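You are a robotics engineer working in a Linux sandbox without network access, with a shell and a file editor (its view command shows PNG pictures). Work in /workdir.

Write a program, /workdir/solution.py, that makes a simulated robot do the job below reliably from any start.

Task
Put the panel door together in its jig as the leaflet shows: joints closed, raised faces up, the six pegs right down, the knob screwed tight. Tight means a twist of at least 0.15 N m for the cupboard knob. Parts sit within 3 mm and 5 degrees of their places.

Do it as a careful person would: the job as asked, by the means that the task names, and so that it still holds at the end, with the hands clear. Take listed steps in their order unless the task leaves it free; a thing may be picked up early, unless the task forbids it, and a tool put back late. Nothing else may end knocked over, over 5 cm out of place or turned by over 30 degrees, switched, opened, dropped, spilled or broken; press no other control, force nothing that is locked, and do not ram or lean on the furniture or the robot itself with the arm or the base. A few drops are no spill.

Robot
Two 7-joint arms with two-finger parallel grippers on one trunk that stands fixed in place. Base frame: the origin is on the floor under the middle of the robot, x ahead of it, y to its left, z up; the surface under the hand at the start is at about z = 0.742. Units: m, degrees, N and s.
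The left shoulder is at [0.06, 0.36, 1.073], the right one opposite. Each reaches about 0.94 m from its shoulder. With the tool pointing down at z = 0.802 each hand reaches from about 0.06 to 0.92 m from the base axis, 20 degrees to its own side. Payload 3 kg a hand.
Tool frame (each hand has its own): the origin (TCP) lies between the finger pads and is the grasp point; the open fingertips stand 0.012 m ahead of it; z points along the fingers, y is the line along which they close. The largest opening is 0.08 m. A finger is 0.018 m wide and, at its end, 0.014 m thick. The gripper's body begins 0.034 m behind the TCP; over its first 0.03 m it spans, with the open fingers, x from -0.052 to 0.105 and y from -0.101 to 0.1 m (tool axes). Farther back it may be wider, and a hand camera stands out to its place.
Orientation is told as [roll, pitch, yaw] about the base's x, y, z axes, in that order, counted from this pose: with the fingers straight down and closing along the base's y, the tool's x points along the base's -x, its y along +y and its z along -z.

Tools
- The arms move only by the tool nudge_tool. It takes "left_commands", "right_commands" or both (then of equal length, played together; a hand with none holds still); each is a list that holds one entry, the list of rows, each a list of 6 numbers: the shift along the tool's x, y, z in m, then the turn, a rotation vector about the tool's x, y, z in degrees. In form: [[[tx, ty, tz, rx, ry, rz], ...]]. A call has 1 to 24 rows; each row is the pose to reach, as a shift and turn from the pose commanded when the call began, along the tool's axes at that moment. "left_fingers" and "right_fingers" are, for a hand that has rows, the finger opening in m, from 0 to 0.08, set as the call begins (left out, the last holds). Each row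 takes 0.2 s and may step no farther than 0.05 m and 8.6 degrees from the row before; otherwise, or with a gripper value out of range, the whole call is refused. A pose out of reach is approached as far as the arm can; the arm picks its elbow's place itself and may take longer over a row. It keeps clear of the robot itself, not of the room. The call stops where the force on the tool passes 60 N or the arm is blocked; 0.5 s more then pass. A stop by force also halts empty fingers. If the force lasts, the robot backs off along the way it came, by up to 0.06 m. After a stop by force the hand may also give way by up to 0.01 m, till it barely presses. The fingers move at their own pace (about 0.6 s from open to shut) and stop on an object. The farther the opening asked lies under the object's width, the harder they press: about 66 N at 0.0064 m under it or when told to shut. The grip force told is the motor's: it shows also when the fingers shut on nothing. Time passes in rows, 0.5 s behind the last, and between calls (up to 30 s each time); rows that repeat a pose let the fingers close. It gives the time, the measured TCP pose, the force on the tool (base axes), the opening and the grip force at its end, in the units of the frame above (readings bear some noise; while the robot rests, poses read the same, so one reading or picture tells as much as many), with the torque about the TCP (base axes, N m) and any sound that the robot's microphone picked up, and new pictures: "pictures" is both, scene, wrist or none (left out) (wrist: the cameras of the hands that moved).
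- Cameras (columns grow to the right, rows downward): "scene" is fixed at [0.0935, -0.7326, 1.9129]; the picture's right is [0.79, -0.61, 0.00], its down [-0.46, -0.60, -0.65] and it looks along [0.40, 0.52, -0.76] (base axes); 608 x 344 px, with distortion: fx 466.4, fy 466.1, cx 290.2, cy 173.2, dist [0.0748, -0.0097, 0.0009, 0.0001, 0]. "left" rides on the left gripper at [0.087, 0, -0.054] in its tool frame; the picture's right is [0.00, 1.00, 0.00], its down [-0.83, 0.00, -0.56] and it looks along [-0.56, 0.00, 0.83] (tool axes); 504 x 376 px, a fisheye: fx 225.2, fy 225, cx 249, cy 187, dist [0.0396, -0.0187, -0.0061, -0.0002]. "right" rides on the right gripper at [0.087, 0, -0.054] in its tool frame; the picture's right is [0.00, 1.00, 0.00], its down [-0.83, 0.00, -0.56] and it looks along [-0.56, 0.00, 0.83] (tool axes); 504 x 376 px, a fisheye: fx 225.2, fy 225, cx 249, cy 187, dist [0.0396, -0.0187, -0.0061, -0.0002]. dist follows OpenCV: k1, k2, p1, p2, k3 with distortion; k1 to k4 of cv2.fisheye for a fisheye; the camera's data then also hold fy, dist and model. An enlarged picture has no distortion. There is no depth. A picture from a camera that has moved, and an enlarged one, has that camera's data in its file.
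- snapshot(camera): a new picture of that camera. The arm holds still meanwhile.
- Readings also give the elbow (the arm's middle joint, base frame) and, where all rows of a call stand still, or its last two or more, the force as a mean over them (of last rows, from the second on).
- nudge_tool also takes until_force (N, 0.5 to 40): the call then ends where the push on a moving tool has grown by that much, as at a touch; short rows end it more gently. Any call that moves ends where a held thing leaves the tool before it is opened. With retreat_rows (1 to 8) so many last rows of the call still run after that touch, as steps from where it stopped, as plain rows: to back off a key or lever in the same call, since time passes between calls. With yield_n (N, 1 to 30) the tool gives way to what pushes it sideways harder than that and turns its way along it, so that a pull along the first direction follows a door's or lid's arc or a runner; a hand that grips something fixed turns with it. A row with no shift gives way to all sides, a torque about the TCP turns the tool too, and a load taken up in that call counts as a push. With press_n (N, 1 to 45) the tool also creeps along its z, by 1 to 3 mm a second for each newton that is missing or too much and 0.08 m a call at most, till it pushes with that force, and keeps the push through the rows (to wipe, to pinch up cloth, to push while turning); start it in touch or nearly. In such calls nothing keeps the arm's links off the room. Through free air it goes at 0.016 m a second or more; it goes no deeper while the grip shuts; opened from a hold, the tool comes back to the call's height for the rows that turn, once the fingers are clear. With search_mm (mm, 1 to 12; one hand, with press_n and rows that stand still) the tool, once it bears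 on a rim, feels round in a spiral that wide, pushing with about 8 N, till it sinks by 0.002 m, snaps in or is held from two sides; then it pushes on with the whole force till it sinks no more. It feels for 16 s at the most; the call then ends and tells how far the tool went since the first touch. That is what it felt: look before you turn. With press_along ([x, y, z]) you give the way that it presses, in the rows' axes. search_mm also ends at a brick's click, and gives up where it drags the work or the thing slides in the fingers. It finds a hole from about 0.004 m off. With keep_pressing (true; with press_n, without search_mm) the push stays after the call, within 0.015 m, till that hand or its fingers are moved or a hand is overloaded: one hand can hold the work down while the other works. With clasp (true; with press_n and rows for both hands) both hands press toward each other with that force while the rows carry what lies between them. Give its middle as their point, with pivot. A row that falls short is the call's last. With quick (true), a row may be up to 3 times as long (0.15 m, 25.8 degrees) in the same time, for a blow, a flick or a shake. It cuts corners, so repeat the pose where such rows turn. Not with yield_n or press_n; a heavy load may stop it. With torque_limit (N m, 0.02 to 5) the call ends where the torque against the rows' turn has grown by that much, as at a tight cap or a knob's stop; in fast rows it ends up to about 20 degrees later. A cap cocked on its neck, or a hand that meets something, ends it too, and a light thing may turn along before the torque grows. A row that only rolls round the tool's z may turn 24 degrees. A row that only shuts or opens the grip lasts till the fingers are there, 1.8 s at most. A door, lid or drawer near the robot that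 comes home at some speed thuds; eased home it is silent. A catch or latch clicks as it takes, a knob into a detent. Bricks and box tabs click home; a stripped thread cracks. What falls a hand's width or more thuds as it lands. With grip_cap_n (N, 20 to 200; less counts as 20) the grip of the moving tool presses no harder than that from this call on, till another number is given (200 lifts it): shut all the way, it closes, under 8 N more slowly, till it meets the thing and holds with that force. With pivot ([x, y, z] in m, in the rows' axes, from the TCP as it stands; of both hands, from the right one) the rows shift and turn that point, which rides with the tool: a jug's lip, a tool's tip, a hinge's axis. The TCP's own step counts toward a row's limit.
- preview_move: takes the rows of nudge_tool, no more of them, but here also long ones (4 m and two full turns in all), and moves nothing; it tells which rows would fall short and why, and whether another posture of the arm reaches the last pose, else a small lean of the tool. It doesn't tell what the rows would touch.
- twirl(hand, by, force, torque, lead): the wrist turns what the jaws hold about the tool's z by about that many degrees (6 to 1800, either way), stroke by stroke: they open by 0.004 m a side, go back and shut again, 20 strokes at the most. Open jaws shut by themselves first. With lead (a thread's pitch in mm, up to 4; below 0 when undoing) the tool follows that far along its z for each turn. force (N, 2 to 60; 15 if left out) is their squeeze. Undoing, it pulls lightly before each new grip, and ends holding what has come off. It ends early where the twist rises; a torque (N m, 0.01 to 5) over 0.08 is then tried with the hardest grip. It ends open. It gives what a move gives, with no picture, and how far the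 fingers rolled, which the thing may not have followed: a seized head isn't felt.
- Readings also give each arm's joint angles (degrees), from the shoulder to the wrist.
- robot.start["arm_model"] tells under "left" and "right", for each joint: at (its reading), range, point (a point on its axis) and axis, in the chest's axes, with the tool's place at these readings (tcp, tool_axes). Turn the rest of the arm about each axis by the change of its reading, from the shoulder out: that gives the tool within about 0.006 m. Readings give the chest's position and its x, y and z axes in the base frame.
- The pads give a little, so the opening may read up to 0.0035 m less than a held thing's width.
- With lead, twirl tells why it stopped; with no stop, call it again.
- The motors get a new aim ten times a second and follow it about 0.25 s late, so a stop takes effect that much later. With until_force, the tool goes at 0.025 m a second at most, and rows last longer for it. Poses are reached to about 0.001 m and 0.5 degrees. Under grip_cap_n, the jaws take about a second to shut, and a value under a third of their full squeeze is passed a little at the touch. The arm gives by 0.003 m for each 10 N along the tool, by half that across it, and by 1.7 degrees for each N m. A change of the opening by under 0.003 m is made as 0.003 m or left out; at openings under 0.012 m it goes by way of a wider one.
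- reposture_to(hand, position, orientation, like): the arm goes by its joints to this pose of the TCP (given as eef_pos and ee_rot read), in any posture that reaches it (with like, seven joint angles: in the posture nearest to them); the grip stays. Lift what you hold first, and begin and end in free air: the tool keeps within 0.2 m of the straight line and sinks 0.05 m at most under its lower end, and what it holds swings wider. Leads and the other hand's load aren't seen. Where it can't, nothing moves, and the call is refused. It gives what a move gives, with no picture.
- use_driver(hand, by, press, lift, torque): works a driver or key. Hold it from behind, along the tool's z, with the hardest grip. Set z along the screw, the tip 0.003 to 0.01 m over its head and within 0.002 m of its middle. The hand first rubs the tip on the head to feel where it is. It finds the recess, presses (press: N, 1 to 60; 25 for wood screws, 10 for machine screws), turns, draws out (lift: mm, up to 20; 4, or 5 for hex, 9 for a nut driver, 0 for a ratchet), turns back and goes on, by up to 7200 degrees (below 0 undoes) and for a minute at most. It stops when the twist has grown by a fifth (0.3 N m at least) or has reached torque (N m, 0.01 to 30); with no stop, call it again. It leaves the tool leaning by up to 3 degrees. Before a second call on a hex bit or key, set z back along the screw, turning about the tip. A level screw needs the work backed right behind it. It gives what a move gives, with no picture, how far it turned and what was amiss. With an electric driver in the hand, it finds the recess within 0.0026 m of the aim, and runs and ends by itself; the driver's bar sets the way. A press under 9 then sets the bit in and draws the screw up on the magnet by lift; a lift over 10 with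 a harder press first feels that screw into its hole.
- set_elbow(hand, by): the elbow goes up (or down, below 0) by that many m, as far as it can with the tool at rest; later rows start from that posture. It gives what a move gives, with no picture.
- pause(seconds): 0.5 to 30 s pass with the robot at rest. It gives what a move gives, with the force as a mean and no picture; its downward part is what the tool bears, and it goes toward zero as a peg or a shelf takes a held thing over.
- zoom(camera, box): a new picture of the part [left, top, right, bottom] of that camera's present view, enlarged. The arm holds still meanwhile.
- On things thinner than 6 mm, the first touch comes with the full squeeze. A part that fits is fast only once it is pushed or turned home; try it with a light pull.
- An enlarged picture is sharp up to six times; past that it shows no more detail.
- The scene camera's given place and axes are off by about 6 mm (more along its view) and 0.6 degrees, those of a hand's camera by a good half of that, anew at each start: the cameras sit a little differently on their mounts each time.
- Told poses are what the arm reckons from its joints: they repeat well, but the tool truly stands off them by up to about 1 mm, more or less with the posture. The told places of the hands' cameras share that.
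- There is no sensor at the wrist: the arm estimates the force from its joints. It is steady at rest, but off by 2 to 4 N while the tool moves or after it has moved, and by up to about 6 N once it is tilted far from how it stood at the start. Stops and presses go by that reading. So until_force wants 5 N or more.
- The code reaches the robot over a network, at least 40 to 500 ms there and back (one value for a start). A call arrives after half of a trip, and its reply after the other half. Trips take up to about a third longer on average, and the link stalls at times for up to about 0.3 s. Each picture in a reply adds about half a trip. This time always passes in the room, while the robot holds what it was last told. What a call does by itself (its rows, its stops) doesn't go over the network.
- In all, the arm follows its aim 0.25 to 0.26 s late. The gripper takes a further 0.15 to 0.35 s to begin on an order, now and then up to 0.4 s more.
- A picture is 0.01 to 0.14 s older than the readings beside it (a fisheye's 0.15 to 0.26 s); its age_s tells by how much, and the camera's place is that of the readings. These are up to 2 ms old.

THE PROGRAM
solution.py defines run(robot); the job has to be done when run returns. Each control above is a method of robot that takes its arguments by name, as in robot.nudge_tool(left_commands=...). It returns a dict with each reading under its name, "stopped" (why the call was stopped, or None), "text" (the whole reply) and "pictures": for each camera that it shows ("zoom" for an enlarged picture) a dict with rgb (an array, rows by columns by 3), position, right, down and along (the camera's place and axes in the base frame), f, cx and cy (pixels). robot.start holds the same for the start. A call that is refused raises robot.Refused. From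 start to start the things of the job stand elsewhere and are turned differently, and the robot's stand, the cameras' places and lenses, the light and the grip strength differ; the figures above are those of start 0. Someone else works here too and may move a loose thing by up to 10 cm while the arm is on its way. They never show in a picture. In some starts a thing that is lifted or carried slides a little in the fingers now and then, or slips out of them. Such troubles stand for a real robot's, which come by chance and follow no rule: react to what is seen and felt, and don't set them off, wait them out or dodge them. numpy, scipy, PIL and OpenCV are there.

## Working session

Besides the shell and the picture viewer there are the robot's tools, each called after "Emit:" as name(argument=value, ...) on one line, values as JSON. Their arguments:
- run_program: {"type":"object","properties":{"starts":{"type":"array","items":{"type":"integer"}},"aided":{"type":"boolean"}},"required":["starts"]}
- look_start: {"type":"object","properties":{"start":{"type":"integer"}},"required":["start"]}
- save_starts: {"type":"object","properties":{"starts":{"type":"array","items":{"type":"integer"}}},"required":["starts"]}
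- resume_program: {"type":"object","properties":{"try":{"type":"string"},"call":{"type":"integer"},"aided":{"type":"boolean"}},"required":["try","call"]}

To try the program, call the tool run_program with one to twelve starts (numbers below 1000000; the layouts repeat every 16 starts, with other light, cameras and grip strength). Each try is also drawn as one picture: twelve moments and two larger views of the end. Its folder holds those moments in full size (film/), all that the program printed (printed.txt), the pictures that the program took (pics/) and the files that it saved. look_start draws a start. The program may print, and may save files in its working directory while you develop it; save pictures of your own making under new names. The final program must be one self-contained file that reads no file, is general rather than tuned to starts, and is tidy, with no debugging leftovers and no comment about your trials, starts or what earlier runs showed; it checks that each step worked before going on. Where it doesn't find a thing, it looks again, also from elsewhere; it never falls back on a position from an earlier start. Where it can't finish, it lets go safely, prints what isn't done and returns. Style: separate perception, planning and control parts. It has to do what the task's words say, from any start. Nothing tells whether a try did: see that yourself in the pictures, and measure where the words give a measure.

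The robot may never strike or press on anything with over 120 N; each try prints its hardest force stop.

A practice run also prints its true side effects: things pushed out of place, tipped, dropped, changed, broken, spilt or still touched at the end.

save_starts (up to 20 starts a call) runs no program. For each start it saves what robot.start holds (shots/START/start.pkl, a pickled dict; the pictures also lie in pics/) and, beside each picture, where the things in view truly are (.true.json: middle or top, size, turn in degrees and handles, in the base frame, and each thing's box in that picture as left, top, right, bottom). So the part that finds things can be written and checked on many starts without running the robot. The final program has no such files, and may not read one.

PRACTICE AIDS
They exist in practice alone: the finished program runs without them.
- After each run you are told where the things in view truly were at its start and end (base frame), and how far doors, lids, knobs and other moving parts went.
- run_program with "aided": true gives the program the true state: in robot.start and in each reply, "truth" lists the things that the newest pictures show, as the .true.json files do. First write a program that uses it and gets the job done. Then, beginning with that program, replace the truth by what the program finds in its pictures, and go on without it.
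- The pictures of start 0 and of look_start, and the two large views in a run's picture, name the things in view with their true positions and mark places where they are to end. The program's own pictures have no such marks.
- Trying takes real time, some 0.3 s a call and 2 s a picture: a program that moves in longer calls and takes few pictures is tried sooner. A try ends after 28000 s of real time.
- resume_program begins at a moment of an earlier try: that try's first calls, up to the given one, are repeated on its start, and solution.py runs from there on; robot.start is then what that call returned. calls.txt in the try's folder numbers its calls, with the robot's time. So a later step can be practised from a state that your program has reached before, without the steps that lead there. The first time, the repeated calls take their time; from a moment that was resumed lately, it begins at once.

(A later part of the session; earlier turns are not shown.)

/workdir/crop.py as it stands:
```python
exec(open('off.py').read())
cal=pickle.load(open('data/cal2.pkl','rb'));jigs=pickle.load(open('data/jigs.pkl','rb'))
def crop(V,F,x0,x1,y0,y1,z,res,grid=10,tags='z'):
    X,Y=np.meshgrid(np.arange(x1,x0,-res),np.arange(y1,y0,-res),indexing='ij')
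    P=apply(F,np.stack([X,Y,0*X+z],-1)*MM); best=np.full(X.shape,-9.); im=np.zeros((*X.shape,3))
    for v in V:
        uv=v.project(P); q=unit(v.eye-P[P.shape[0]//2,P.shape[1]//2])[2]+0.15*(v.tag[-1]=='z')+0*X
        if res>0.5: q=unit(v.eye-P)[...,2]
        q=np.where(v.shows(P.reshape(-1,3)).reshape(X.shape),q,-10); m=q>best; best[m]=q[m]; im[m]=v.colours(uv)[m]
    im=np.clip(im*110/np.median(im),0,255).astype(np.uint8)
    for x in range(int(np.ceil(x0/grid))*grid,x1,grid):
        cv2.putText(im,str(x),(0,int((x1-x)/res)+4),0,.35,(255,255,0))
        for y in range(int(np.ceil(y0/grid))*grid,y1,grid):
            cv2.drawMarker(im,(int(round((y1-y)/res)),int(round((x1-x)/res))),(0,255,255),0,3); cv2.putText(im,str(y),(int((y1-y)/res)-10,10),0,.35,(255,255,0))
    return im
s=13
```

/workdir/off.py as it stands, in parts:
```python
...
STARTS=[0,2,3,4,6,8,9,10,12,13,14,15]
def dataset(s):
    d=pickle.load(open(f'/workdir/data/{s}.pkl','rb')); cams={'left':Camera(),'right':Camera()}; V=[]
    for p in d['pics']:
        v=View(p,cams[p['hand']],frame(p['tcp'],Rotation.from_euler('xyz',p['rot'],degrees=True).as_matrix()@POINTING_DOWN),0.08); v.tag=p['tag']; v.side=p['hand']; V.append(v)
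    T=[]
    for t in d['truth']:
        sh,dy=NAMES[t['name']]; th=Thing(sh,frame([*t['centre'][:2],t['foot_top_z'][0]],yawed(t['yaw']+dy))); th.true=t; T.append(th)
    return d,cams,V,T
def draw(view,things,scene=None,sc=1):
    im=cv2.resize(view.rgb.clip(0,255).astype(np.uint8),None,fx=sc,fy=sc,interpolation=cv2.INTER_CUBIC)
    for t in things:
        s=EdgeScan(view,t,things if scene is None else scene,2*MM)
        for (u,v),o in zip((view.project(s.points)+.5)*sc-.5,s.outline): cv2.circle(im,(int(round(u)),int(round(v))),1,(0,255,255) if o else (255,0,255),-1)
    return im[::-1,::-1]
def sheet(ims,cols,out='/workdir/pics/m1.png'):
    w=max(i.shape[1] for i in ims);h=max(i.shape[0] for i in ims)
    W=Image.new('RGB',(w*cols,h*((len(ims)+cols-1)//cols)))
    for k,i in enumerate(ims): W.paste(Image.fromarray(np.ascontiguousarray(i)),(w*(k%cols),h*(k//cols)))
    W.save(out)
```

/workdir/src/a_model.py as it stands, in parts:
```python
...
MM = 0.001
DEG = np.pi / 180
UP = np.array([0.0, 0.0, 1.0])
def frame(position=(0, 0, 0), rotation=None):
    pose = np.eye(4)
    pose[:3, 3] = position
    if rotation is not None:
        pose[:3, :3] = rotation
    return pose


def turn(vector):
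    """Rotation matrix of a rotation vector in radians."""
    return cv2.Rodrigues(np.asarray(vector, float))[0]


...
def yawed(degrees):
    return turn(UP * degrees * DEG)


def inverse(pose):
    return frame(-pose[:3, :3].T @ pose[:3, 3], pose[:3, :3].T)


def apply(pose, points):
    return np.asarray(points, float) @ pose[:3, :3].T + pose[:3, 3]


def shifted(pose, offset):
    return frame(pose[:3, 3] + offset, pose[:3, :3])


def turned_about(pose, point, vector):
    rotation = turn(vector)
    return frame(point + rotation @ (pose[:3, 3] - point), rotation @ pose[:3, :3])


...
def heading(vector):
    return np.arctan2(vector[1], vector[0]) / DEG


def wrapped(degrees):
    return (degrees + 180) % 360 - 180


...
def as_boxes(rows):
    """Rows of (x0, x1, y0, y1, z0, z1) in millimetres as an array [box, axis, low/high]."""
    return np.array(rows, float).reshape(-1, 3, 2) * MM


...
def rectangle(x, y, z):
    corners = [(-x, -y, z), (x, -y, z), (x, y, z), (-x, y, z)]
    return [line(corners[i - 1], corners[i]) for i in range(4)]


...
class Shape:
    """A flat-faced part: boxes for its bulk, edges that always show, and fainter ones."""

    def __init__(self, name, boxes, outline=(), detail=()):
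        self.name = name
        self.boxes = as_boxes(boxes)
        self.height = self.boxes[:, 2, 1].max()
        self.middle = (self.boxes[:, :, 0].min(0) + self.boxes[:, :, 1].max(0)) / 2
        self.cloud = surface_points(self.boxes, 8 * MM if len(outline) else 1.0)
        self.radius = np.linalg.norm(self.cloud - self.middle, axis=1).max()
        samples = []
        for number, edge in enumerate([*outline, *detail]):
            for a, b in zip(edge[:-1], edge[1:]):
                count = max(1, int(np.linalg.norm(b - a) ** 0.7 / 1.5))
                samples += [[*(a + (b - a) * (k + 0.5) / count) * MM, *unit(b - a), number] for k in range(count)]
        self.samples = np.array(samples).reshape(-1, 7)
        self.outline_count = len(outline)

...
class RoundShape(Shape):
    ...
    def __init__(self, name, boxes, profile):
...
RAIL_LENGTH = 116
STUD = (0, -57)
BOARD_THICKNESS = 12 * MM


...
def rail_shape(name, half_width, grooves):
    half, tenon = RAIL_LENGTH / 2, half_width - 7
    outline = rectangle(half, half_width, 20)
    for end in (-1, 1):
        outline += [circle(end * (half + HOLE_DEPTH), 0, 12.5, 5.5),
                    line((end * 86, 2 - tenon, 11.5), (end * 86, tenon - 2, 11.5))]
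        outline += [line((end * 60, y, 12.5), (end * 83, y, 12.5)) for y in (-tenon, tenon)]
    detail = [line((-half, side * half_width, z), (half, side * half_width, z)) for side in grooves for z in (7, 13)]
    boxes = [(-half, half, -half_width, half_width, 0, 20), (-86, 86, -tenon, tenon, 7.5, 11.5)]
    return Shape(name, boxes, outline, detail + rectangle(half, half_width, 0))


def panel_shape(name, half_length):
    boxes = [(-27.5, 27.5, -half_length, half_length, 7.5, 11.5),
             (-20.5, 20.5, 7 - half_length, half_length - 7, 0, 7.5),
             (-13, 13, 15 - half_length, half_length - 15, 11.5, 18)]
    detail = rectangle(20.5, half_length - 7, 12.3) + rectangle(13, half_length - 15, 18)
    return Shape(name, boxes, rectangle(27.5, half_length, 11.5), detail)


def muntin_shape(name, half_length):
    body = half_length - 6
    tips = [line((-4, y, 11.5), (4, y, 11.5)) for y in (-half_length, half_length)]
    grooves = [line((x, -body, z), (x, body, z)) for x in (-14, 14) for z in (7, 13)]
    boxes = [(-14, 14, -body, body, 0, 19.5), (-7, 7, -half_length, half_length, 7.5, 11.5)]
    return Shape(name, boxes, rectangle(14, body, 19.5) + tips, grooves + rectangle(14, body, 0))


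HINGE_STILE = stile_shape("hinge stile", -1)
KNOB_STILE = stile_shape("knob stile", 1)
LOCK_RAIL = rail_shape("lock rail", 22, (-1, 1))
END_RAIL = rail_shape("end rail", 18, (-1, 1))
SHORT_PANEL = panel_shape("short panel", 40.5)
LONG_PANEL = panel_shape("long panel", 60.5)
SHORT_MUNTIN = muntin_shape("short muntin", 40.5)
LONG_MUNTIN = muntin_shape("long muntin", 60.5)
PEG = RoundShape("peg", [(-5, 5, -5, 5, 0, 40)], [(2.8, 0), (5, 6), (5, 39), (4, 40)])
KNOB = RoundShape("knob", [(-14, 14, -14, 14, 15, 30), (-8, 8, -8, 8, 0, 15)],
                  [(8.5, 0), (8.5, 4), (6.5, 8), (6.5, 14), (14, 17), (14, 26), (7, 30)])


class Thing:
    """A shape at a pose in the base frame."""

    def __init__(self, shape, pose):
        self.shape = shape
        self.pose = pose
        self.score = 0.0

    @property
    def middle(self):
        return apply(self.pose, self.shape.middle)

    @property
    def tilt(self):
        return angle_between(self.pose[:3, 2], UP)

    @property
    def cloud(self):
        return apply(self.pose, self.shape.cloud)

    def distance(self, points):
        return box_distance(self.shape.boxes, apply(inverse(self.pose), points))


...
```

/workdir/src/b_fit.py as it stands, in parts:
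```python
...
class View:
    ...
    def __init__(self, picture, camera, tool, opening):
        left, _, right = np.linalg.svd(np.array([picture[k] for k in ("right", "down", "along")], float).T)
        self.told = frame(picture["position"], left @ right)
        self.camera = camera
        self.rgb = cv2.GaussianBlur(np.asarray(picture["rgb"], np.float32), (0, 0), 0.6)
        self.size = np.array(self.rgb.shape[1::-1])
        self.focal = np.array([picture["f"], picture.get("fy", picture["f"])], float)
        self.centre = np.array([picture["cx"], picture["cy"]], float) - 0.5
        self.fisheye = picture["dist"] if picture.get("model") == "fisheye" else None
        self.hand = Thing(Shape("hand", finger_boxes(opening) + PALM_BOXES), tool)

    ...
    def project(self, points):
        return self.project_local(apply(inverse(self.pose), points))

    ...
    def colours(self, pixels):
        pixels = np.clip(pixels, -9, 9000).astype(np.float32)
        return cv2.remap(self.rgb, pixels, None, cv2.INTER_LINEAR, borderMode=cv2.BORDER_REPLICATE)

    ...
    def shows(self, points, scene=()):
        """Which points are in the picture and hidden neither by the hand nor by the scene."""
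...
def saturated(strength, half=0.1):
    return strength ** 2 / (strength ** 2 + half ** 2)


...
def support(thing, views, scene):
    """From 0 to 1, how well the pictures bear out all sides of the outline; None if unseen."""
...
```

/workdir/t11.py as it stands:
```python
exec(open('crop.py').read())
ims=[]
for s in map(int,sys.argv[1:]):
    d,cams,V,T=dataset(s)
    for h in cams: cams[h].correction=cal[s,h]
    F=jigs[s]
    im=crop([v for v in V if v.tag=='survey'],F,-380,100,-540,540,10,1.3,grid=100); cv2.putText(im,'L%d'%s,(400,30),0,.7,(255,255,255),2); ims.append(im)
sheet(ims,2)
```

View /workdir/pics/m1.png

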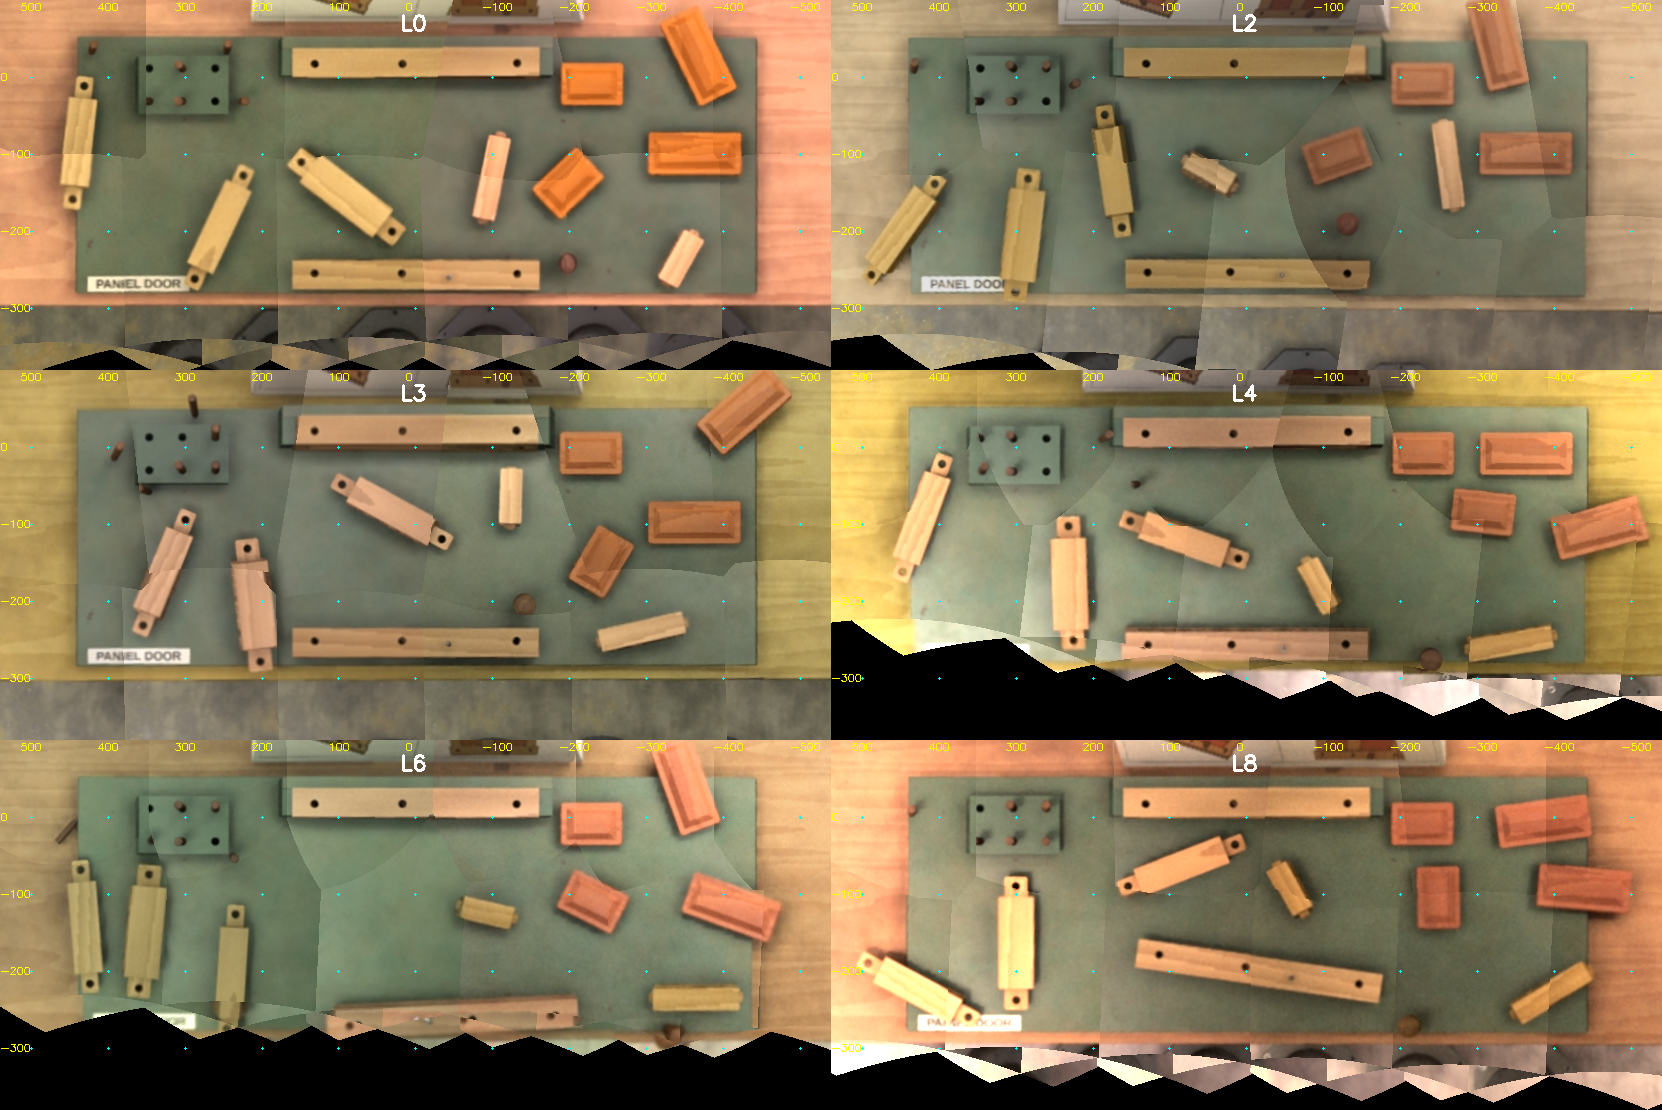

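```bash
cd /workdir && python - <<'E'
import re
s=open('src/a_model.py').read()
s=s.replace('STUD = (0, -57)','STUD = (-2, -45.5)')
s=s.replace('END_RAIL = rail_shape("end rail", 18, (-1, 1))','END_RAIL = rail_shape("end rail", 18, (-1,))')
s=s.replace('[(2.8, 0), (5, 6), (5, 39), (4, 40)]','[(3, 0), (4.8, 5), (4.8, 40)]')
s=s.replace('''[(-14, 14, -14, 14, 15, 30), (-8, 8, -8, 8, 0, 15)],
                  [(8.5, 0), (8.5, 4), (6.5, 8), (6.5, 14), (14, 17), (14, 26), (7, 30)])''','''[(-14, 14, -9, 9, 0, 30), (-9, 9, -14, 14, 0, 30)],
                  [(9, 0), (9, 3.5), (7, 7), (7, 13), (14, 15.5), (14, 24), (12.5, 26), (8, 28.5), (2, 30)])''')
open('src/a_model.py','w').write(s)
E
cat > t12.py <<'E'
exec(open('crop.py').read())
ims=[]
for s in (0,4,9,13):
    d,cams,V,T=dataset(s)
    for h in cams: cams[h].correction=cal[s,h]
    F=jigs[s]; H=Thing(HINGE_STILE,F@frame([18*MM,0,0]))
    vs=[v for v in V if v.tag=='survey']
    print(s,[ (lambda x: None if x is None else round(x,2))(support(H,[v],[])) for v in vs])
    v=min([v for v in V if v.tag=='surveyz'],key=lambda v:np.linalg.norm(v.eye-H.middle))
    ims.append(draw(v,[H],sc=1.6)[:500])
sheet(ims,2)
E
python t12.py
```

```text
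0 [0.82, 0.63, 0.87, 0.78, 0.86, 0.83, 0.85, 0.69, 0.91, 0.71, 0.91, 0.72]
4 [0.88, 0.67, 0.9, 0.84, 0.74, 0.83, 0.89, 0.91, 0.87, 0.89, 0.9, 0.63]
9 [0.64, 0.83, 0.81, 0.83, 0.71, 0.79, 0.87, 0.88, 0.35, 0.86, 0.62, 0.81]
13 [0.88, 0.87, 0.9, 0.88, 0.81, 0.64, 0.92, 0.88, 0.94, 0.83, 0.92, 0.86]
```

View /workdir/pics/m1.png

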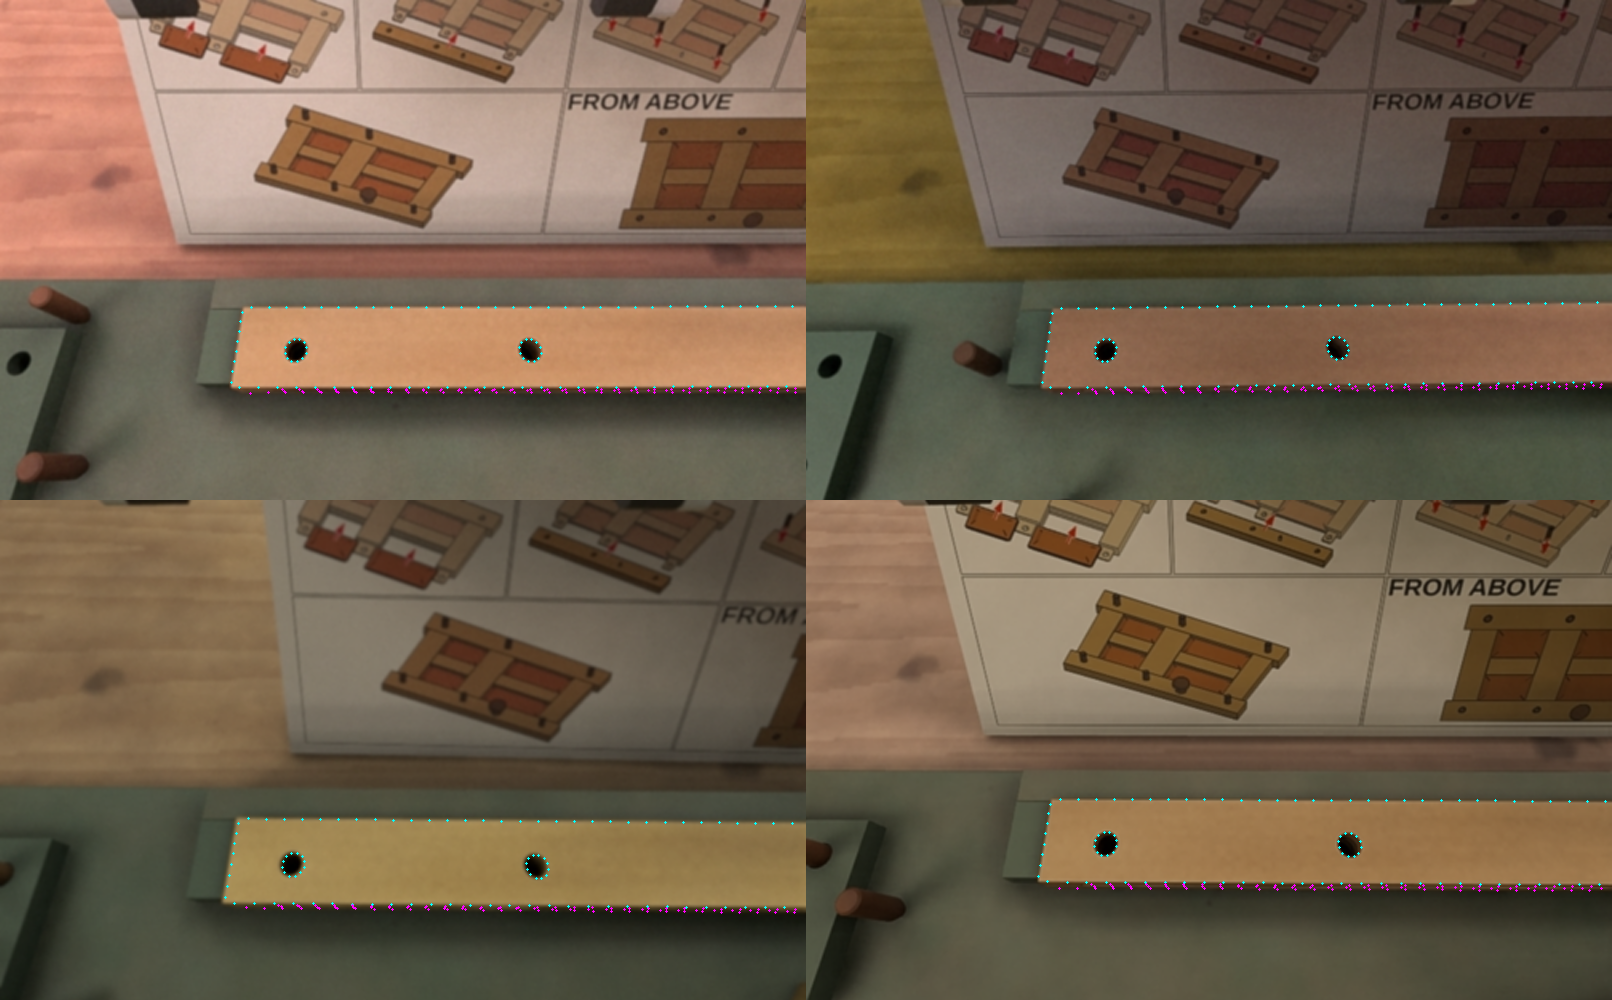

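```bash
cd /workdir && cat > t13.py <<'E'
exec(open('crop.py').read())
for s in (0,4,9,14):
    d,cams,V,T=dataset(s)
    for h in cams: cams[h].correction=cal[s,h]
    F=jigs[s]; P=apply(F,np.array([[x,y,0] for x in range(-270,50,10) for y in range(-430,430,10)])*MM)
    for h in cams:
        A=[];B=[];Z=[]
        for v in V:
            if v.side!=h: continue
            m=v.shows(P); c=np.median(v.colours(v.project(P[m])[None])[0],0)
            if v.tag[-1]=='z': Z.append(c); continue
            A.append(c)
            px=cv2.resize(v.rgb,None,fx=.125,fy=.125,interpolation=cv2.INTER_AREA).reshape(-1,3); px=px[px[:,1]>0.6*np.median(px[:,1])]
            r=px[:,0]/px[:,1]; B.append(np.median(px[r<np.percentile(r,5)*1.06],0))
        A,B,Z=map(np.array,(A,B,Z))
        print(s,h,'true',np.median(A,0),'G range',A[:,1].min().round(),A[:,1].max().round(),'rg sd',(A[:,0]/A[:,1]).std().round(3),'zoom',np.median(Z,0),Z[:,1].min().round(),Z[:,1].max().round(),'blind/true',(B/A).min(0),(B/A).max(0), ((B[:,0]/B[:,2])/(A[:,0]/A[:,2])).min().round(2))
E
python t13.py
```

```text
0 left true [104.45 107.65  79.4 ] G range 83.0 116.0 rg sd 0.012 zoom [106.3  103.47  87.58] 93.0 114.0 blind/true [0.95 0.96 0.95] [1.   1.   1.02] 0.96
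0 right true [111.13 105.08  84.02] G range 98.0 116.0 rg sd 0.012 zoom [111.86 106.29  86.45] 96.0 113.0 blind/true [0.93 0.97 1.  ] [0.97 1.01 1.11] 0.86
4 left true [90.65 91.44 72.98] G range 88.0 104.0 rg sd 0.024 zoom [ 97.6  100.46  78.44] 78.0 117.0 blind/true [0.85 0.92 0.94] [1.16 1.2  1.18] 0.89
4 right true [78.57 78.52 57.99] G range 68.0 85.0 rg sd 0.076 zoom [82.22 76.82 56.97] 71.0 86.0 blind/true [0.86 0.97 1.01] [1.06 1.26 1.37] 0.73
9 left true [69.94 73.45 59.88] G range 70.0 80.0 rg sd 0.019 zoom [77.46 80.99 62.75] 73.0 92.0 blind/true [0.92 0.96 0.98] [1.02 1.03 1.04] 0.92
9 right true [80.66 84.37 68.88] G range 76.0 94.0 rg sd 0.012 zoom [77.41 80.57 58.19] 75.0 86.0 blind/true [0.92 0.96 1.01] [1.01 1.04 1.26] 0.76
14 left true [64.92 63.86 46.35] G range 57.0 89.0 rg sd 0.028 zoom [85.51 87.37 62.96] 67.0 111.0 blind/true [0.83 0.93 0.98] [1.4  1.47 1.45] 0.85
14 right true [65.76 60.59 45.13] G range 53.0 68.0 rg sd 0.04 zoom [65.18 58.76 38.55] 55.0 66.0 blind/true [0.74 0.9  0.95] [1.43 1.53 1.75] 0.77
```

```bash
cd /workdir && python - <<'E'
s=open('src/a_model.py').read()
s=s.replace('''    def __init__(self, name, boxes, outline=(), detail=()):
        self.name = name
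        self.boxes = as_boxes(boxes)
        self.height = self.boxes[:, 2, 1].max()
        self.middle = (self.boxes[:, :, 0].min(0) + self.boxes[:, :, 1].max(0)) / 2
''','''    def __init__(self, name, boxes, outline=(), detail=(), reversible=False):
        self.name = name
        self.boxes = as_boxes(boxes)
        self.reversible = reversible
        low, high = self.boxes[:, :, 0].min(0), self.boxes[:, :, 1].max(0)
        self.middle, self.size, self.height = (low + high) / 2, high - low, high[2]
        self.along, self.across = np.eye(3)[[0, 1] if self.size[0] > self.size[1] else [1, 0]]
''')
s=s.replace('return Shape(name, boxes, outline, detail + rectangle(half, half_width, 0))','return Shape(name, boxes, outline, detail + rectangle(half, half_width, 0), len(grooves) == 2)')
s=s.replace('rectangle(27.5, half_length, 11.5), detail)','rectangle(27.5, half_length, 11.5), detail, True)')
s=s.replace('grooves + rectangle(14, body, 0))','grooves + rectangle(14, body, 0), True)')
s=s.replace('''

class Thing:''','''
STILES = (HINGE_STILE, KNOB_STILE)
RAILS = (END_RAIL, LOCK_RAIL)
PANELS = (SHORT_PANEL, LONG_PANEL)
MUNTINS = (SHORT_MUNTIN, LONG_MUNTIN)
TURNED = (PEG, KNOB)

BOARD = Shape("board", [(-282, 56, -440, 440, -12, 0)])
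TABLE = Shape("table", [(-320, 500, -620, 620, -80, -12)])
FENCE = Shape("fence", [(36, 52, -176, 176, 0, 17), (2, 36, -176, -158, 0, 17), (2, 36, 158, 176, 0, 17)])
HOLDER = Shape("peg holder", [(-47, 27, 244, 362, 0, 16)])
HOLDER_HOLES = [(x, y, 2) for x in (-31, 11) for y in (261, 303, 345)]
LEAFLET = Shape("leaflet", [(0, 100, -300, 300, 0, 320)])
LEAFLET_POSE = frame(np.array([68, 0, -12]) * MM, turn([0, 28 * DEG, 0]))


class Thing:''')
s=s.replace('BOARD_THICKNESS = 12 * MM\n','')
open('src/a_model.py','w').write(s)
E
cat > src/c_find.py <<'E'
# ======================================================================================
# Perception: finding things without knowing where they lie
# ======================================================================================

GRID = 2 * MM
SURE = 0.62
LIKELY = 0.45


def ramp(value, low, high):
    return np.clip((value - low) / (high - low), 0, 1)


def against_board(view):
    """Redness and brightness of each pixel, as multiples of those of the green board."""
    pixels = cv2.resize(view.rgb, None, fx=0.125, fy=0.125, interpolation=cv2.INTER_AREA).reshape(-1, 3) + 2
    pixels = pixels[pixels[:, 1] > 0.5 * np.median(pixels[:, 1])]
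    redness = pixels[:, 0] / pixels[:, 1]
    board = np.median(pixels[redness < 1.08 * np.percentile(redness, 10)], axis=0)
    relative = (view.rgb + 2) / board
    return relative[..., 0] / relative[..., 1], relative[..., 1]


def sampled(image, pixels):
    return cv2.remap(image.astype(np.float32), np.clip(pixels, -9, 9000).astype(np.float32), None, cv2.INTER_LINEAR)


def level_grid(low, high, level, spacing):
    xs, ys = np.meshgrid(np.arange(low[0], high[0], spacing), np.arange(low[1], high[1], spacing))
    return np.stack([xs, ys, np.full_like(xs, level)], -1)


def peaks(score, floor, most):
    rows, columns = np.nonzero((score > floor) & (score == cv2.dilate(score, np.ones((7, 7)))))
    return sorted(zip(rows, columns), key=lambda cell: -score[cell])[:most]


def best_views(views, point, most=6):
    showing = [view for view in views if view.shows(point[None])[0]]
    return sorted(showing, key=lambda view: np.linalg.norm(view.eye - point) * view.focal[0] ** -0.15)[:most]


def on_edge(shape, side):
    """The pose of a flat part rolled onto a long edge, with its middle over the origin."""
    rotation = turn(shape.along * side * 90 * DEG)
    return frame(UP * (shape.size @ shape.across) / 2 - rotation @ shape.middle, rotation)


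def footprint(shape, edgewise):
    """In grid cells: half length and half width of the body, and the same of the tips."""
    extents = np.diff(shape.boxes)[..., 0] / 2 / GRID
    lengths, widths = extents @ shape.along, extents @ (UP if edgewise else shape.across)
    tip = lengths.argmax()
    return np.rint([lengths[0], widths[0], lengths[tip], widths[tip]]).astype(int)


def outline_hints(view, level, shapes, edgewise=False):
    """Where wood-coloured oblongs of these shapes show: (score, shape, point, yaw, view)."""
    half = 1.05 * (view.eye[2] - level)
    points = level_grid(view.eye - half, view.eye + half, level, GRID)
    pixels = view.project(points)
    shown = view.shows(points.reshape(-1, 3)).reshape(points.shape[:2])
    shown = cv2.erode(shown.astype(np.float32), np.ones((3, 3)))
    wood = sampled(ramp(against_board(view)[0], 1.08, 1.2), pixels)
    image = np.log(view.colours(pixels) + 10)
    shade = image.mean(2, keepdims=True)
    gy, gx = np.gradient(np.dstack([shade, 2 * (image - shade)]), axis=(0, 1))
    xx, yy, xy = (gx * gx).sum(2), (gy * gy).sum(2), (gx * gy).sum(2)
    strength, double_angle = saturated(np.sqrt(xx + yy), 0.05) * shown, np.arctan2(2 * xy, xx - yy)
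    size = strength.shape[::-1]
    hints = []
    for yaw in range(0, 180, 3):
        warp = cv2.getRotationMatrix2D((size[0] / 2, size[1] / 2), yaw, 1)
        facing = np.cos(double_angle - np.float32(2 * yaw * DEG))
        edges = cv2.warpAffine(strength * facing * facing * facing, warp, size)
        sides = cv2.dilate(np.maximum(-edges, 0), np.ones((3, 1)))
        ends = cv2.dilate(np.maximum(edges, 0), np.ones((1, 5)))
        filled = cv2.warpAffine(wood, warp, size)
        for shape in shapes:
            length, width, tip, tip_width = footprint(shape, edgewise)
            side, end = cv2.blur(sides, (2 * length - 1, 1)), cv2.blur(ends, (1, 2 * tip_width - 1))
            four = [np.roll(side, width, 0), np.roll(side, -width, 0), np.roll(end, tip, 1), np.roll(end, -tip, 1)]
            score = (sum(four) / 4 + np.minimum(four[0], four[1]) + np.minimum(four[2], four[3]) / 2) / 2.5
            score *= cv2.blur(filled, (2 * length - 1, 2 * width - 1))
            for row, column in peaks(score, 0.45, 4):
                x, y = cv2.invertAffineTransform(warp) @ [column, row, 1] * GRID
                hints.append((score[row, column], shape, points[0, 0] + [x, y, 0], yaw - heading(shape.along), view))
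    return hints


def distinct(hints):
    kept = []
    for hint in sorted(hints, key=lambda hint: -hint[0]):
        _, shape, point, yaw, _ = hint
        if not any(other[1] is shape and np.linalg.norm(other[2] - point) < 9 * MM
                   and abs(wrapped(2 * (other[3] - yaw))) < 25 for other in kept):
            kept.append(hint)
    return kept


def best_fit(shape, poses, views, scene, freedom):
    """Fits the shape from each of the poses, and gives the thing that is borne out best."""
    things = [Thing(shape, pose) for pose in poses]
    views = best_views(views, things[0].middle)
    for reaches, survivors in (((6 * MM, 3 * MM), 3), ((2 * MM, MM), 1)):
        for thing in things:
            fit([thing], views, scene, freedom, reaches)
            thing.score = support(thing, views, scene) or 0.0
        things = sorted(things, key=lambda thing: -thing.score)[:survivors]
    return things[0]


def flat_poses(hint, level):
    _, shape, point, yaw, _ = hint
    return [frame([*point[:2], level], yawed(yaw + flip)) for flip in ((0, 180) if shape in STILES else (0,))]


def askew_poses(hint, level, edgewise):
    """Poses that would look like the hint although the part does not lie flat on the board."""
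    _, shape, point, _, view = hint
    sight = (view.eye - point) / (view.eye - point)[2]
    for pose in flat_poses(hint, level):
        if edgewise:
            for side, rise in itertools.product((-1, 1), (-12 * MM, 0)):
                yield shifted(pose @ on_edge(shape, side), sight * (rise + 6 * MM) - UP * 6 * MM)
        else:
            tilts = [(0, 0), (14, 0), (-14, 0), (0, 14), (0, -14)]
            for tilt, rise in itertools.product(tilts, (-12 * MM, -3 * MM, 8 * MM, 19 * MM)):
                tipped = turned_about(pose, point, pose[:3, :2] @ tilt * DEG)
                yield shifted(tipped, sight * rise)


def overlaps(thing, others):
    return any((other.distance(thing.cloud) < -2 * MM).mean() > 0.02 or other.distance(thing.middle[None])[0] < 2 * MM
               or thing.distance(other.middle[None])[0] < 0 for other in others)


def find_flat_parts(views, level, wanted, scene, askew=True):
    """Looks for the wanted shapes (one entry for each piece) among what is not yet known."""
    wanted, found = list(wanted), []

    def claim(hints, poses_of, freedom, floor, most):
        fits = []
        for hint in hints:
            known = scene + found + [thing for thing in fits if thing.score > 0.75]
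            free = all(other.distance(hint[2][None])[0] > 3 * MM for other in known if len(other.shape.samples))
            if free and hint[1] in wanted and len(fits) < most:
                fits.append(best_fit(hint[1], poses_of(hint), views, scene + found, freedom))
        for thing in sorted(fits, key=lambda thing: -thing.score):
            if thing.score > floor and thing.shape in wanted and not overlaps(thing, scene + found):
                wanted.remove(thing.shape)
                found.append(thing)

    def hints_at(height, edgewise):
        shapes = [shape for shape in dict.fromkeys(wanted) if not (edgewise and shape in PANELS)]
        return distinct(hint for view in views if view.fisheye and shapes
                        for hint in outline_hints(view, level + height, shapes, edgewise))

    lying = hints_at(15 * MM, False)
    claim(lying, lambda hint: flat_poses(hint, level), FREE if askew else LEVEL, SURE, 60)
    if askew and wanted:
        claim(lying, lambda hint: askew_poses(hint, level, False), FREE, SURE, 8)
        claim(hints_at(30 * MM, True), lambda hint: askew_poses(hint, level, True), FREE, LIKELY, 8)
        claim(lying, lambda hint: askew_poses(hint, level, False), FREE, LIKELY, 12)
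    return found


E
cat > t14.py <<'E'
exec(open('crop.py').read())
KIT=[KNOB_STILE,LOCK_RAIL,END_RAIL,END_RAIL,SHORT_PANEL,SHORT_PANEL,LONG_PANEL,LONG_PANEL,SHORT_MUNTIN,LONG_MUNTIN]
out={}
for s in (list(map(int,sys.argv[1:])) or STARTS):
    d,cams,V,T=dataset(s)
    for h in cams: cams[h].correction=cal[s,h]
    F=jigs[s]; H=Thing(HINGE_STILE,F@frame([18*MM,0,0])); t0=time.time()
    vs=[v for v in V if v.tag.startswith('survey')]
    found=find_flat_parts(vs,F[2,3],KIT,[H,Thing(HOLDER,F),Thing(FENCE,F)])
    print(s,len(found),'time',round(time.time()-t0),'scores',np.array([t.score for t in found]))
    for t in found:
        c=[(np.linalg.norm(np.array(u.true['centre'][:2])-t.middle[:2]),u.true['tilt']) for u in T if u.shape is t.shape]
        e=min(c) if c else (9,0)
        if e[0]>0.002 or abs(t.tilt-e[1])>2.5 or e[1]>0: print('   ',t.shape.name,round(e[0]/MM,1),'tilt',round(t.tilt,1),e[1],apply(inverse(F),t.middle)/MM,round(t.score,2))
    pickle.dump([(t.shape.name,t.pose) for t in found],open(f'data/flat{s}.pkl','wb'))
E
(OMP_NUM_THREADS=1 python t14.py 0 2 3 4 6 8 > o1.txt 2>&1 & OMP_NUM_THREADS=1 python t14.py 9 10 12 13 14 15 > o2.txt 2>&1; wait; cat o1.txt o2.txt)
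```

```text
Traceback (most recent call last):
  File "/workdir/t14.py", line 9, in <module>
    found=find_flat_parts(vs,F[2,3],KIT,[H,Thing(HOLDER,F),Thing(FENCE,F)])
  File "/workdir/src/c_find.py", line 159, in find_flat_parts
    lying = hints_at(15 * MM, False)
  File "/workdir/src/c_find.py", line 156, in hints_at
    return distinct(hint for view in views if view.fisheye and shapes
  File "/workdir/src/c_find.py", line 93, in distinct
    for hint in sorted(hints, key=lambda hint: -hint[0]):
                ~~~~~~^^^^^^^^^^^^^^^^^^^^^^^^^^^^^^^^^^
  File "/workdir/src/c_find.py", line 156, in <genexpr>
    return distinct(hint for view in views if view.fisheye and shapes
                                              ^^^^^^^^^^^^
ValueError: The truth value of an array with more than one element is ambiguous. Use a.any() or a.all()
Traceback (most recent call last):
  File "/workdir/t14.py", line 9, in <module>
    found=find_flat_parts(vs,F[2,3],KIT,[H,Thing(HOLDER,F),Thing(FENCE,F)])
  File "/workdir/src/c_find.py", line 159, in find_flat_parts
    lying = hints_at(15 * MM, False)
  File "/workdir/src/c_find.py", line 156, in hints_at
    return distinct(hint for view in views if view.fisheye and shapes
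  File "/workdir/src/c_find.py", line 93, in distinct
    for hint in sorted(hints, key=lambda hint: -hint[0]):
                ~~~~~~^^^^^^^^^^^^^^^^^^^^^^^^^^^^^^^^^^
  File "/workdir/src/c_find.py", line 156, in <genexpr>
    return distinct(hint for view in views if view.fisheye and shapes
                                              ^^^^^^^^^^^^
ValueError: The truth value of an array with more than one element is ambiguous. Use a.any() or a.all()
```

```bash
cd /workdir && sed -i 's/self.fisheye = picture\["dist"\] if/self.fisheye = list(picture["dist"]) if/' src/b_fit.py && cat > par.sh <<'E'
#!/bin/bash
export OMP_NUM_THREADS=1 OPENBLAS_NUM_THREADS=1
python $1 0 2 3 4 6 8 > o1.txt 2>&1 & python $1 9 10 12 13 14 15 > o2.txt 2>&1; wait; cat o1.txt o2.txt
E
chmod +x par.sh; ./par.sh t14.py
```

```text
0 10 time 9 scores [0.95 0.94 0.94 0.89 0.89 0.87 0.87 0.86 0.86 0.84]
2 10 time 9 scores [0.93 0.92 0.9  0.89 0.87 0.85 0.84 0.83 0.81 0.77]
    end rail 0.4 tilt 12.9 12 [-199.29  447.68    8.01] 0.77
3 10 time 8 scores [0.95 0.92 0.92 0.9  0.89 0.88 0.87 0.87 0.84 0.83]
    knob stile 0.5 tilt 4.7 0 [-254.56    0.02   14.25] 0.95
    long muntin 1.2 tilt 4.5 0 [-239.71 -293.84    8.41] 0.87
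4 10 time 20 scores [0.92 0.91 0.91 0.91 0.89 0.87 0.84 0.82 0.79 0.88]
    long panel 0.3 tilt 10.0 10 [-105.04 -456.52    6.58] 0.79
6 9 time 34 scores [0.92 0.9  0.87 0.87 0.83 0.8  0.79 0.68 0.45]
    end rail 868.8 tilt 101.0 0 [ -45.86 -615.79   -5.4 ] 0.45
8 10 time 9 scores [0.93 0.92 0.9  0.9  0.9  0.87 0.83 0.76 0.72 0.65]
9 10 time 14 scores [0.93 0.93 0.92 0.89 0.83 0.83 0.83 0.83 0.77 0.67]
    long muntin 1.3 tilt 10.1 14 [-237.02 -444.03    9.53] 0.67
10 10 time 9 scores [0.92 0.91 0.9  0.89 0.88 0.82 0.79 0.74 0.71 0.71]
12 9 time 26 scores [0.95 0.92 0.9  0.89 0.86 0.84 0.84 0.84 0.76]
    long panel 0.9 tilt 16.0 16 [  26.71 -451.94    5.51] 0.76
13 10 time 18 scores [0.92 0.9  0.89 0.88 0.88 0.86 0.85 0.83 0.8  0.69]
    knob stile 0.5 tilt 3.3 0 [-254.78    0.03   15.05] 0.88
    end rail 1.2 tilt 93.1 90 [ 16.94 469.36   5.07] 0.69
14 10 time 35 scores [0.93 0.92 0.92 0.91 0.88 0.88 0.81 0.77 0.52 0.81]
    short muntin 1.6 tilt 2.7 0 [-126.79 -239.04   10.65] 0.81
    long muntin 372.4 tilt 113.0 0 [ -47.87 -602.09    2.21] 0.52
15 10 time 9 scores [0.93 0.91 0.91 0.9  0.9  0.9  0.78 0.73 0.66 0.63]
    long panel 1.3 tilt 14.5 15 [  61.48 -383.21    8.17] 0.78
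    long muntin 2.9 tilt 15.1 0 [-172.3  -395.44    7.5 ] 0.63
```

```bash
cd /workdir && sed -i 's/FREE if askew else LEVEL, SURE, 60/FLAT if askew else LEVEL, SURE, 60/' src/c_find.py && ./par.sh t14.py && python t11.py 9 10 12 13 14 15
```

```text
0 10 time 10 scores [0.94 0.93 0.89 0.89 0.88 0.87 0.86 0.85 0.85 0.82]
2 10 time 14 scores [0.93 0.92 0.9  0.89 0.86 0.84 0.83 0.83 0.81 0.77]
    end rail 0.4 tilt 12.8 12 [-199.3   447.69    8.04] 0.77
3 10 time 9 scores [0.95 0.92 0.9  0.89 0.88 0.88 0.87 0.85 0.83 0.82]
4 10 time 17 scores [0.92 0.91 0.91 0.9  0.9  0.87 0.84 0.82 0.88 0.79]
    long panel 0.3 tilt 10.0 10 [-105.04 -456.52    6.58] 0.79
6 9 time 35 scores [0.92 0.9  0.88 0.87 0.83 0.79 0.79 0.67 0.45]
    end rail 868.8 tilt 101.0 0 [ -45.86 -615.79   -5.4 ] 0.45
8 10 time 10 scores [0.93 0.92 0.9  0.9  0.89 0.87 0.82 0.75 0.72 0.65]
9 10 time 14 scores [0.93 0.93 0.93 0.89 0.83 0.83 0.83 0.81 0.77 0.67]
    long muntin 1.3 tilt 10.1 14 [-237.02 -444.03    9.53] 0.67
10 10 time 9 scores [0.92 0.91 0.91 0.9  0.88 0.82 0.79 0.73 0.7  0.69]
12 9 time 27 scores [0.94 0.91 0.89 0.86 0.86 0.85 0.84 0.84 0.77]
    long panel 0.9 tilt 16.1 16 [  26.71 -451.92    5.6 ] 0.77
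13 10 time 19 scores [0.92 0.9  0.89 0.88 0.87 0.86 0.85 0.82 0.8  0.69]
    end rail 1.2 tilt 93.1 90 [ 16.94 469.36   5.07] 0.69
14 10 time 37 scores [0.92 0.92 0.91 0.91 0.88 0.87 0.81 0.77 0.52 0.81]
    long muntin 372.4 tilt 113.0 0 [ -47.87 -602.09    2.21] 0.52
15 10 time 15 scores [0.93 0.91 0.91 0.91 0.9  0.9  0.78 0.73 0.66 0.78]
    long panel 1.3 tilt 14.5 15 [  61.48 -383.21    8.17] 0.78
```

View /workdir/pics/m1.png

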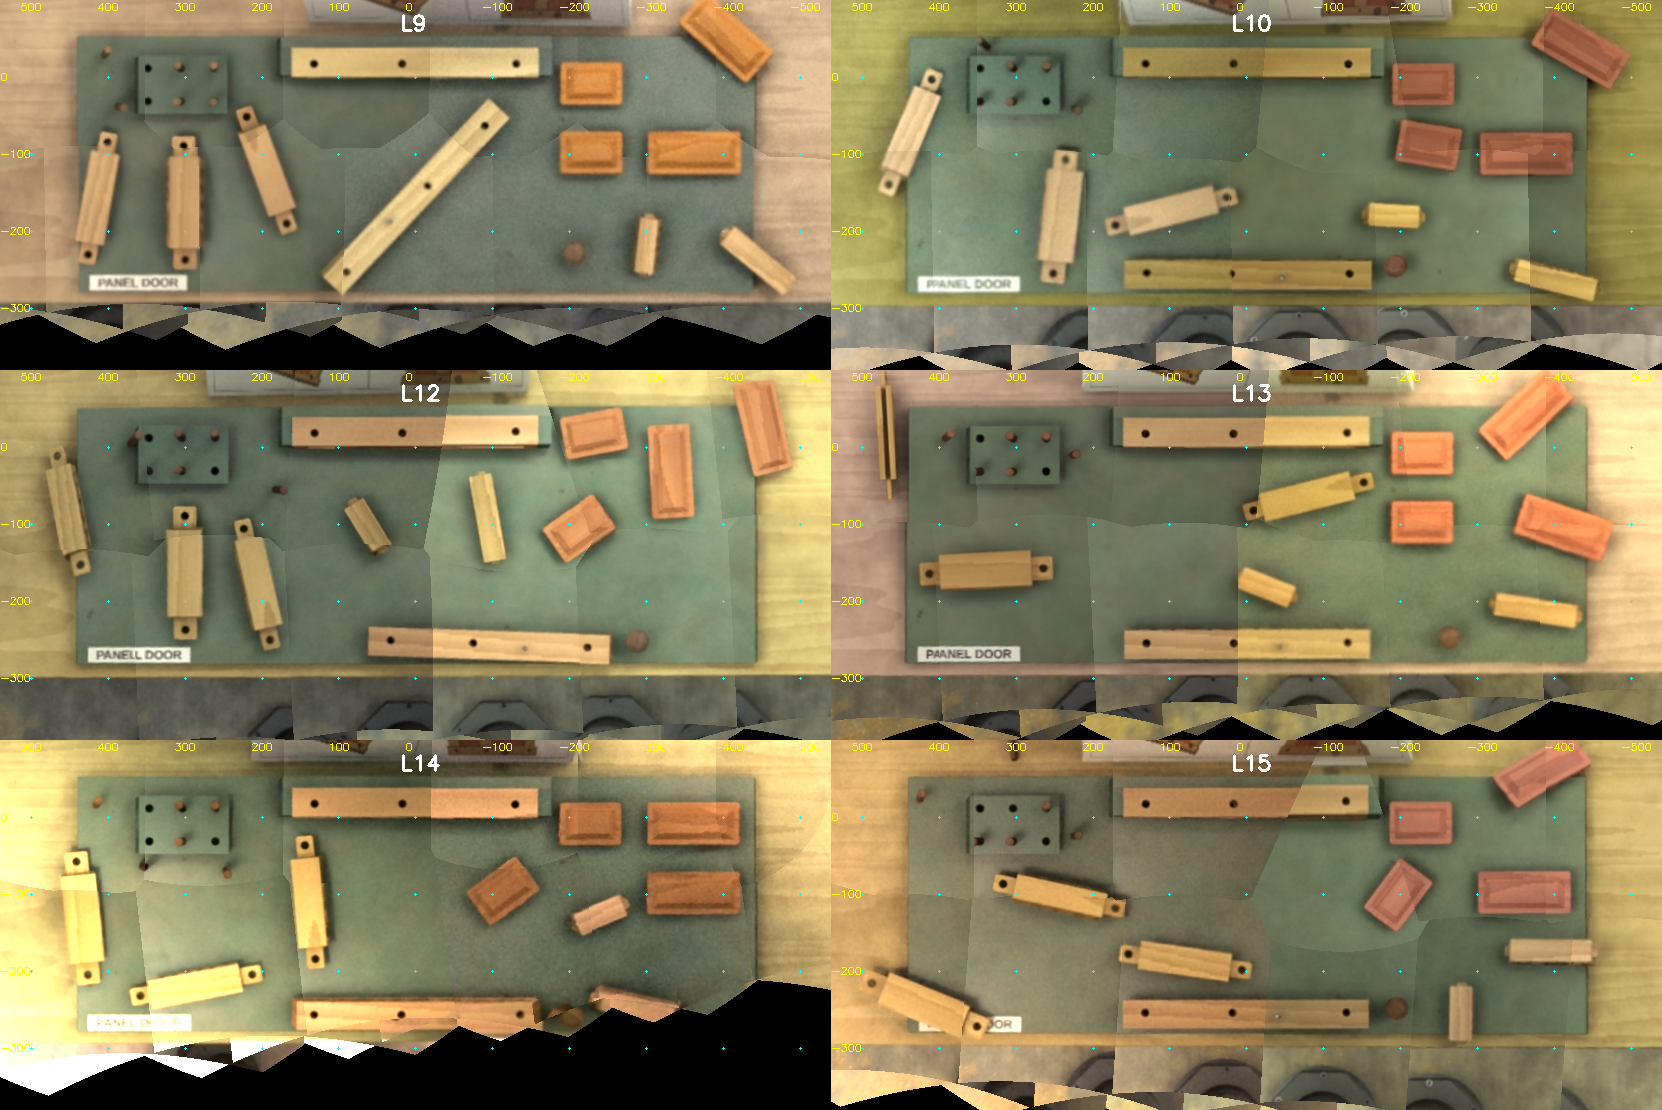

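```bash
cd /workdir && cat > t15.py <<'E'
exec(open('crop.py').read())
s=12
d,cams,V,T=dataset(s)
for h in cams: cams[h].correction=cal[s,h]
F=jigs[s]
vs=[v for v in V if v.tag.startswith('survey')]
t=[t for t in T if t.true['tilt']==18][0]; c=np.array(t.true['centre'])
hs=[h for v in vs if v.fisheye for h in outline_hints(v,F[2,3]+0.015,[END_RAIL]) if np.linalg.norm(h[2]-c)<0.03]
print([(round(float(h[0]),2),(h[2]-c)/MM,h[3]) for h in hs])
bv=best_views(vs,c)
h=(1,END_RAIL,np.array([*c[:2],F[2,3]+0.015]),heading(t.pose[:3,0]),bv[0])
b=best_fit(END_RAIL,askew_poses(h,F[2,3],False),vs,[],FREE); print(b.score,b.tilt,(b.middle-c)/MM,[support(b,[v],[]) for v in bv])
ims=[]
for v in bv:
    im=draw(v,[],sc=3); im2=draw(v,[b],sc=3); u=((v.size-1-v.project(c))*3).astype(int); f=lambda im:im[max(u[1]-350,0):u[1]+350,max(u[0]-130,0):u[0]+130]
    ims.append(f(im2))
sheet(ims,6)
E
python t15.py
```

```text
[(0.57, array([-7.56,  0.47,  9.23]), np.float64(6.0)), (0.6, array([-7.31,  1.3 ,  9.23]), np.float64(9.0)), (0.61, array([-8.22, -0.24,  9.23]), np.float64(12.0)), (0.51, array([-3.2 ,  1.56,  9.23]), np.float64(15.0)), (0.47, array([10.9 ,  1.44,  9.23]), np.float64(6.0)), (0.49, array([12.02,  1.48,  9.23]), np.float64(9.0)), (0.47, array([10.73,  3.23,  9.23]), np.float64(12.0))]
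0.7112115637477021 18.990029075449748 [ 0.95 -0.29  0.5 ] [0.7212556178391647, 0.6039044140589844, 0.5122730854550614, 0.7328038737187432, 0.45197116639652696, 0.8559622953683996]
```

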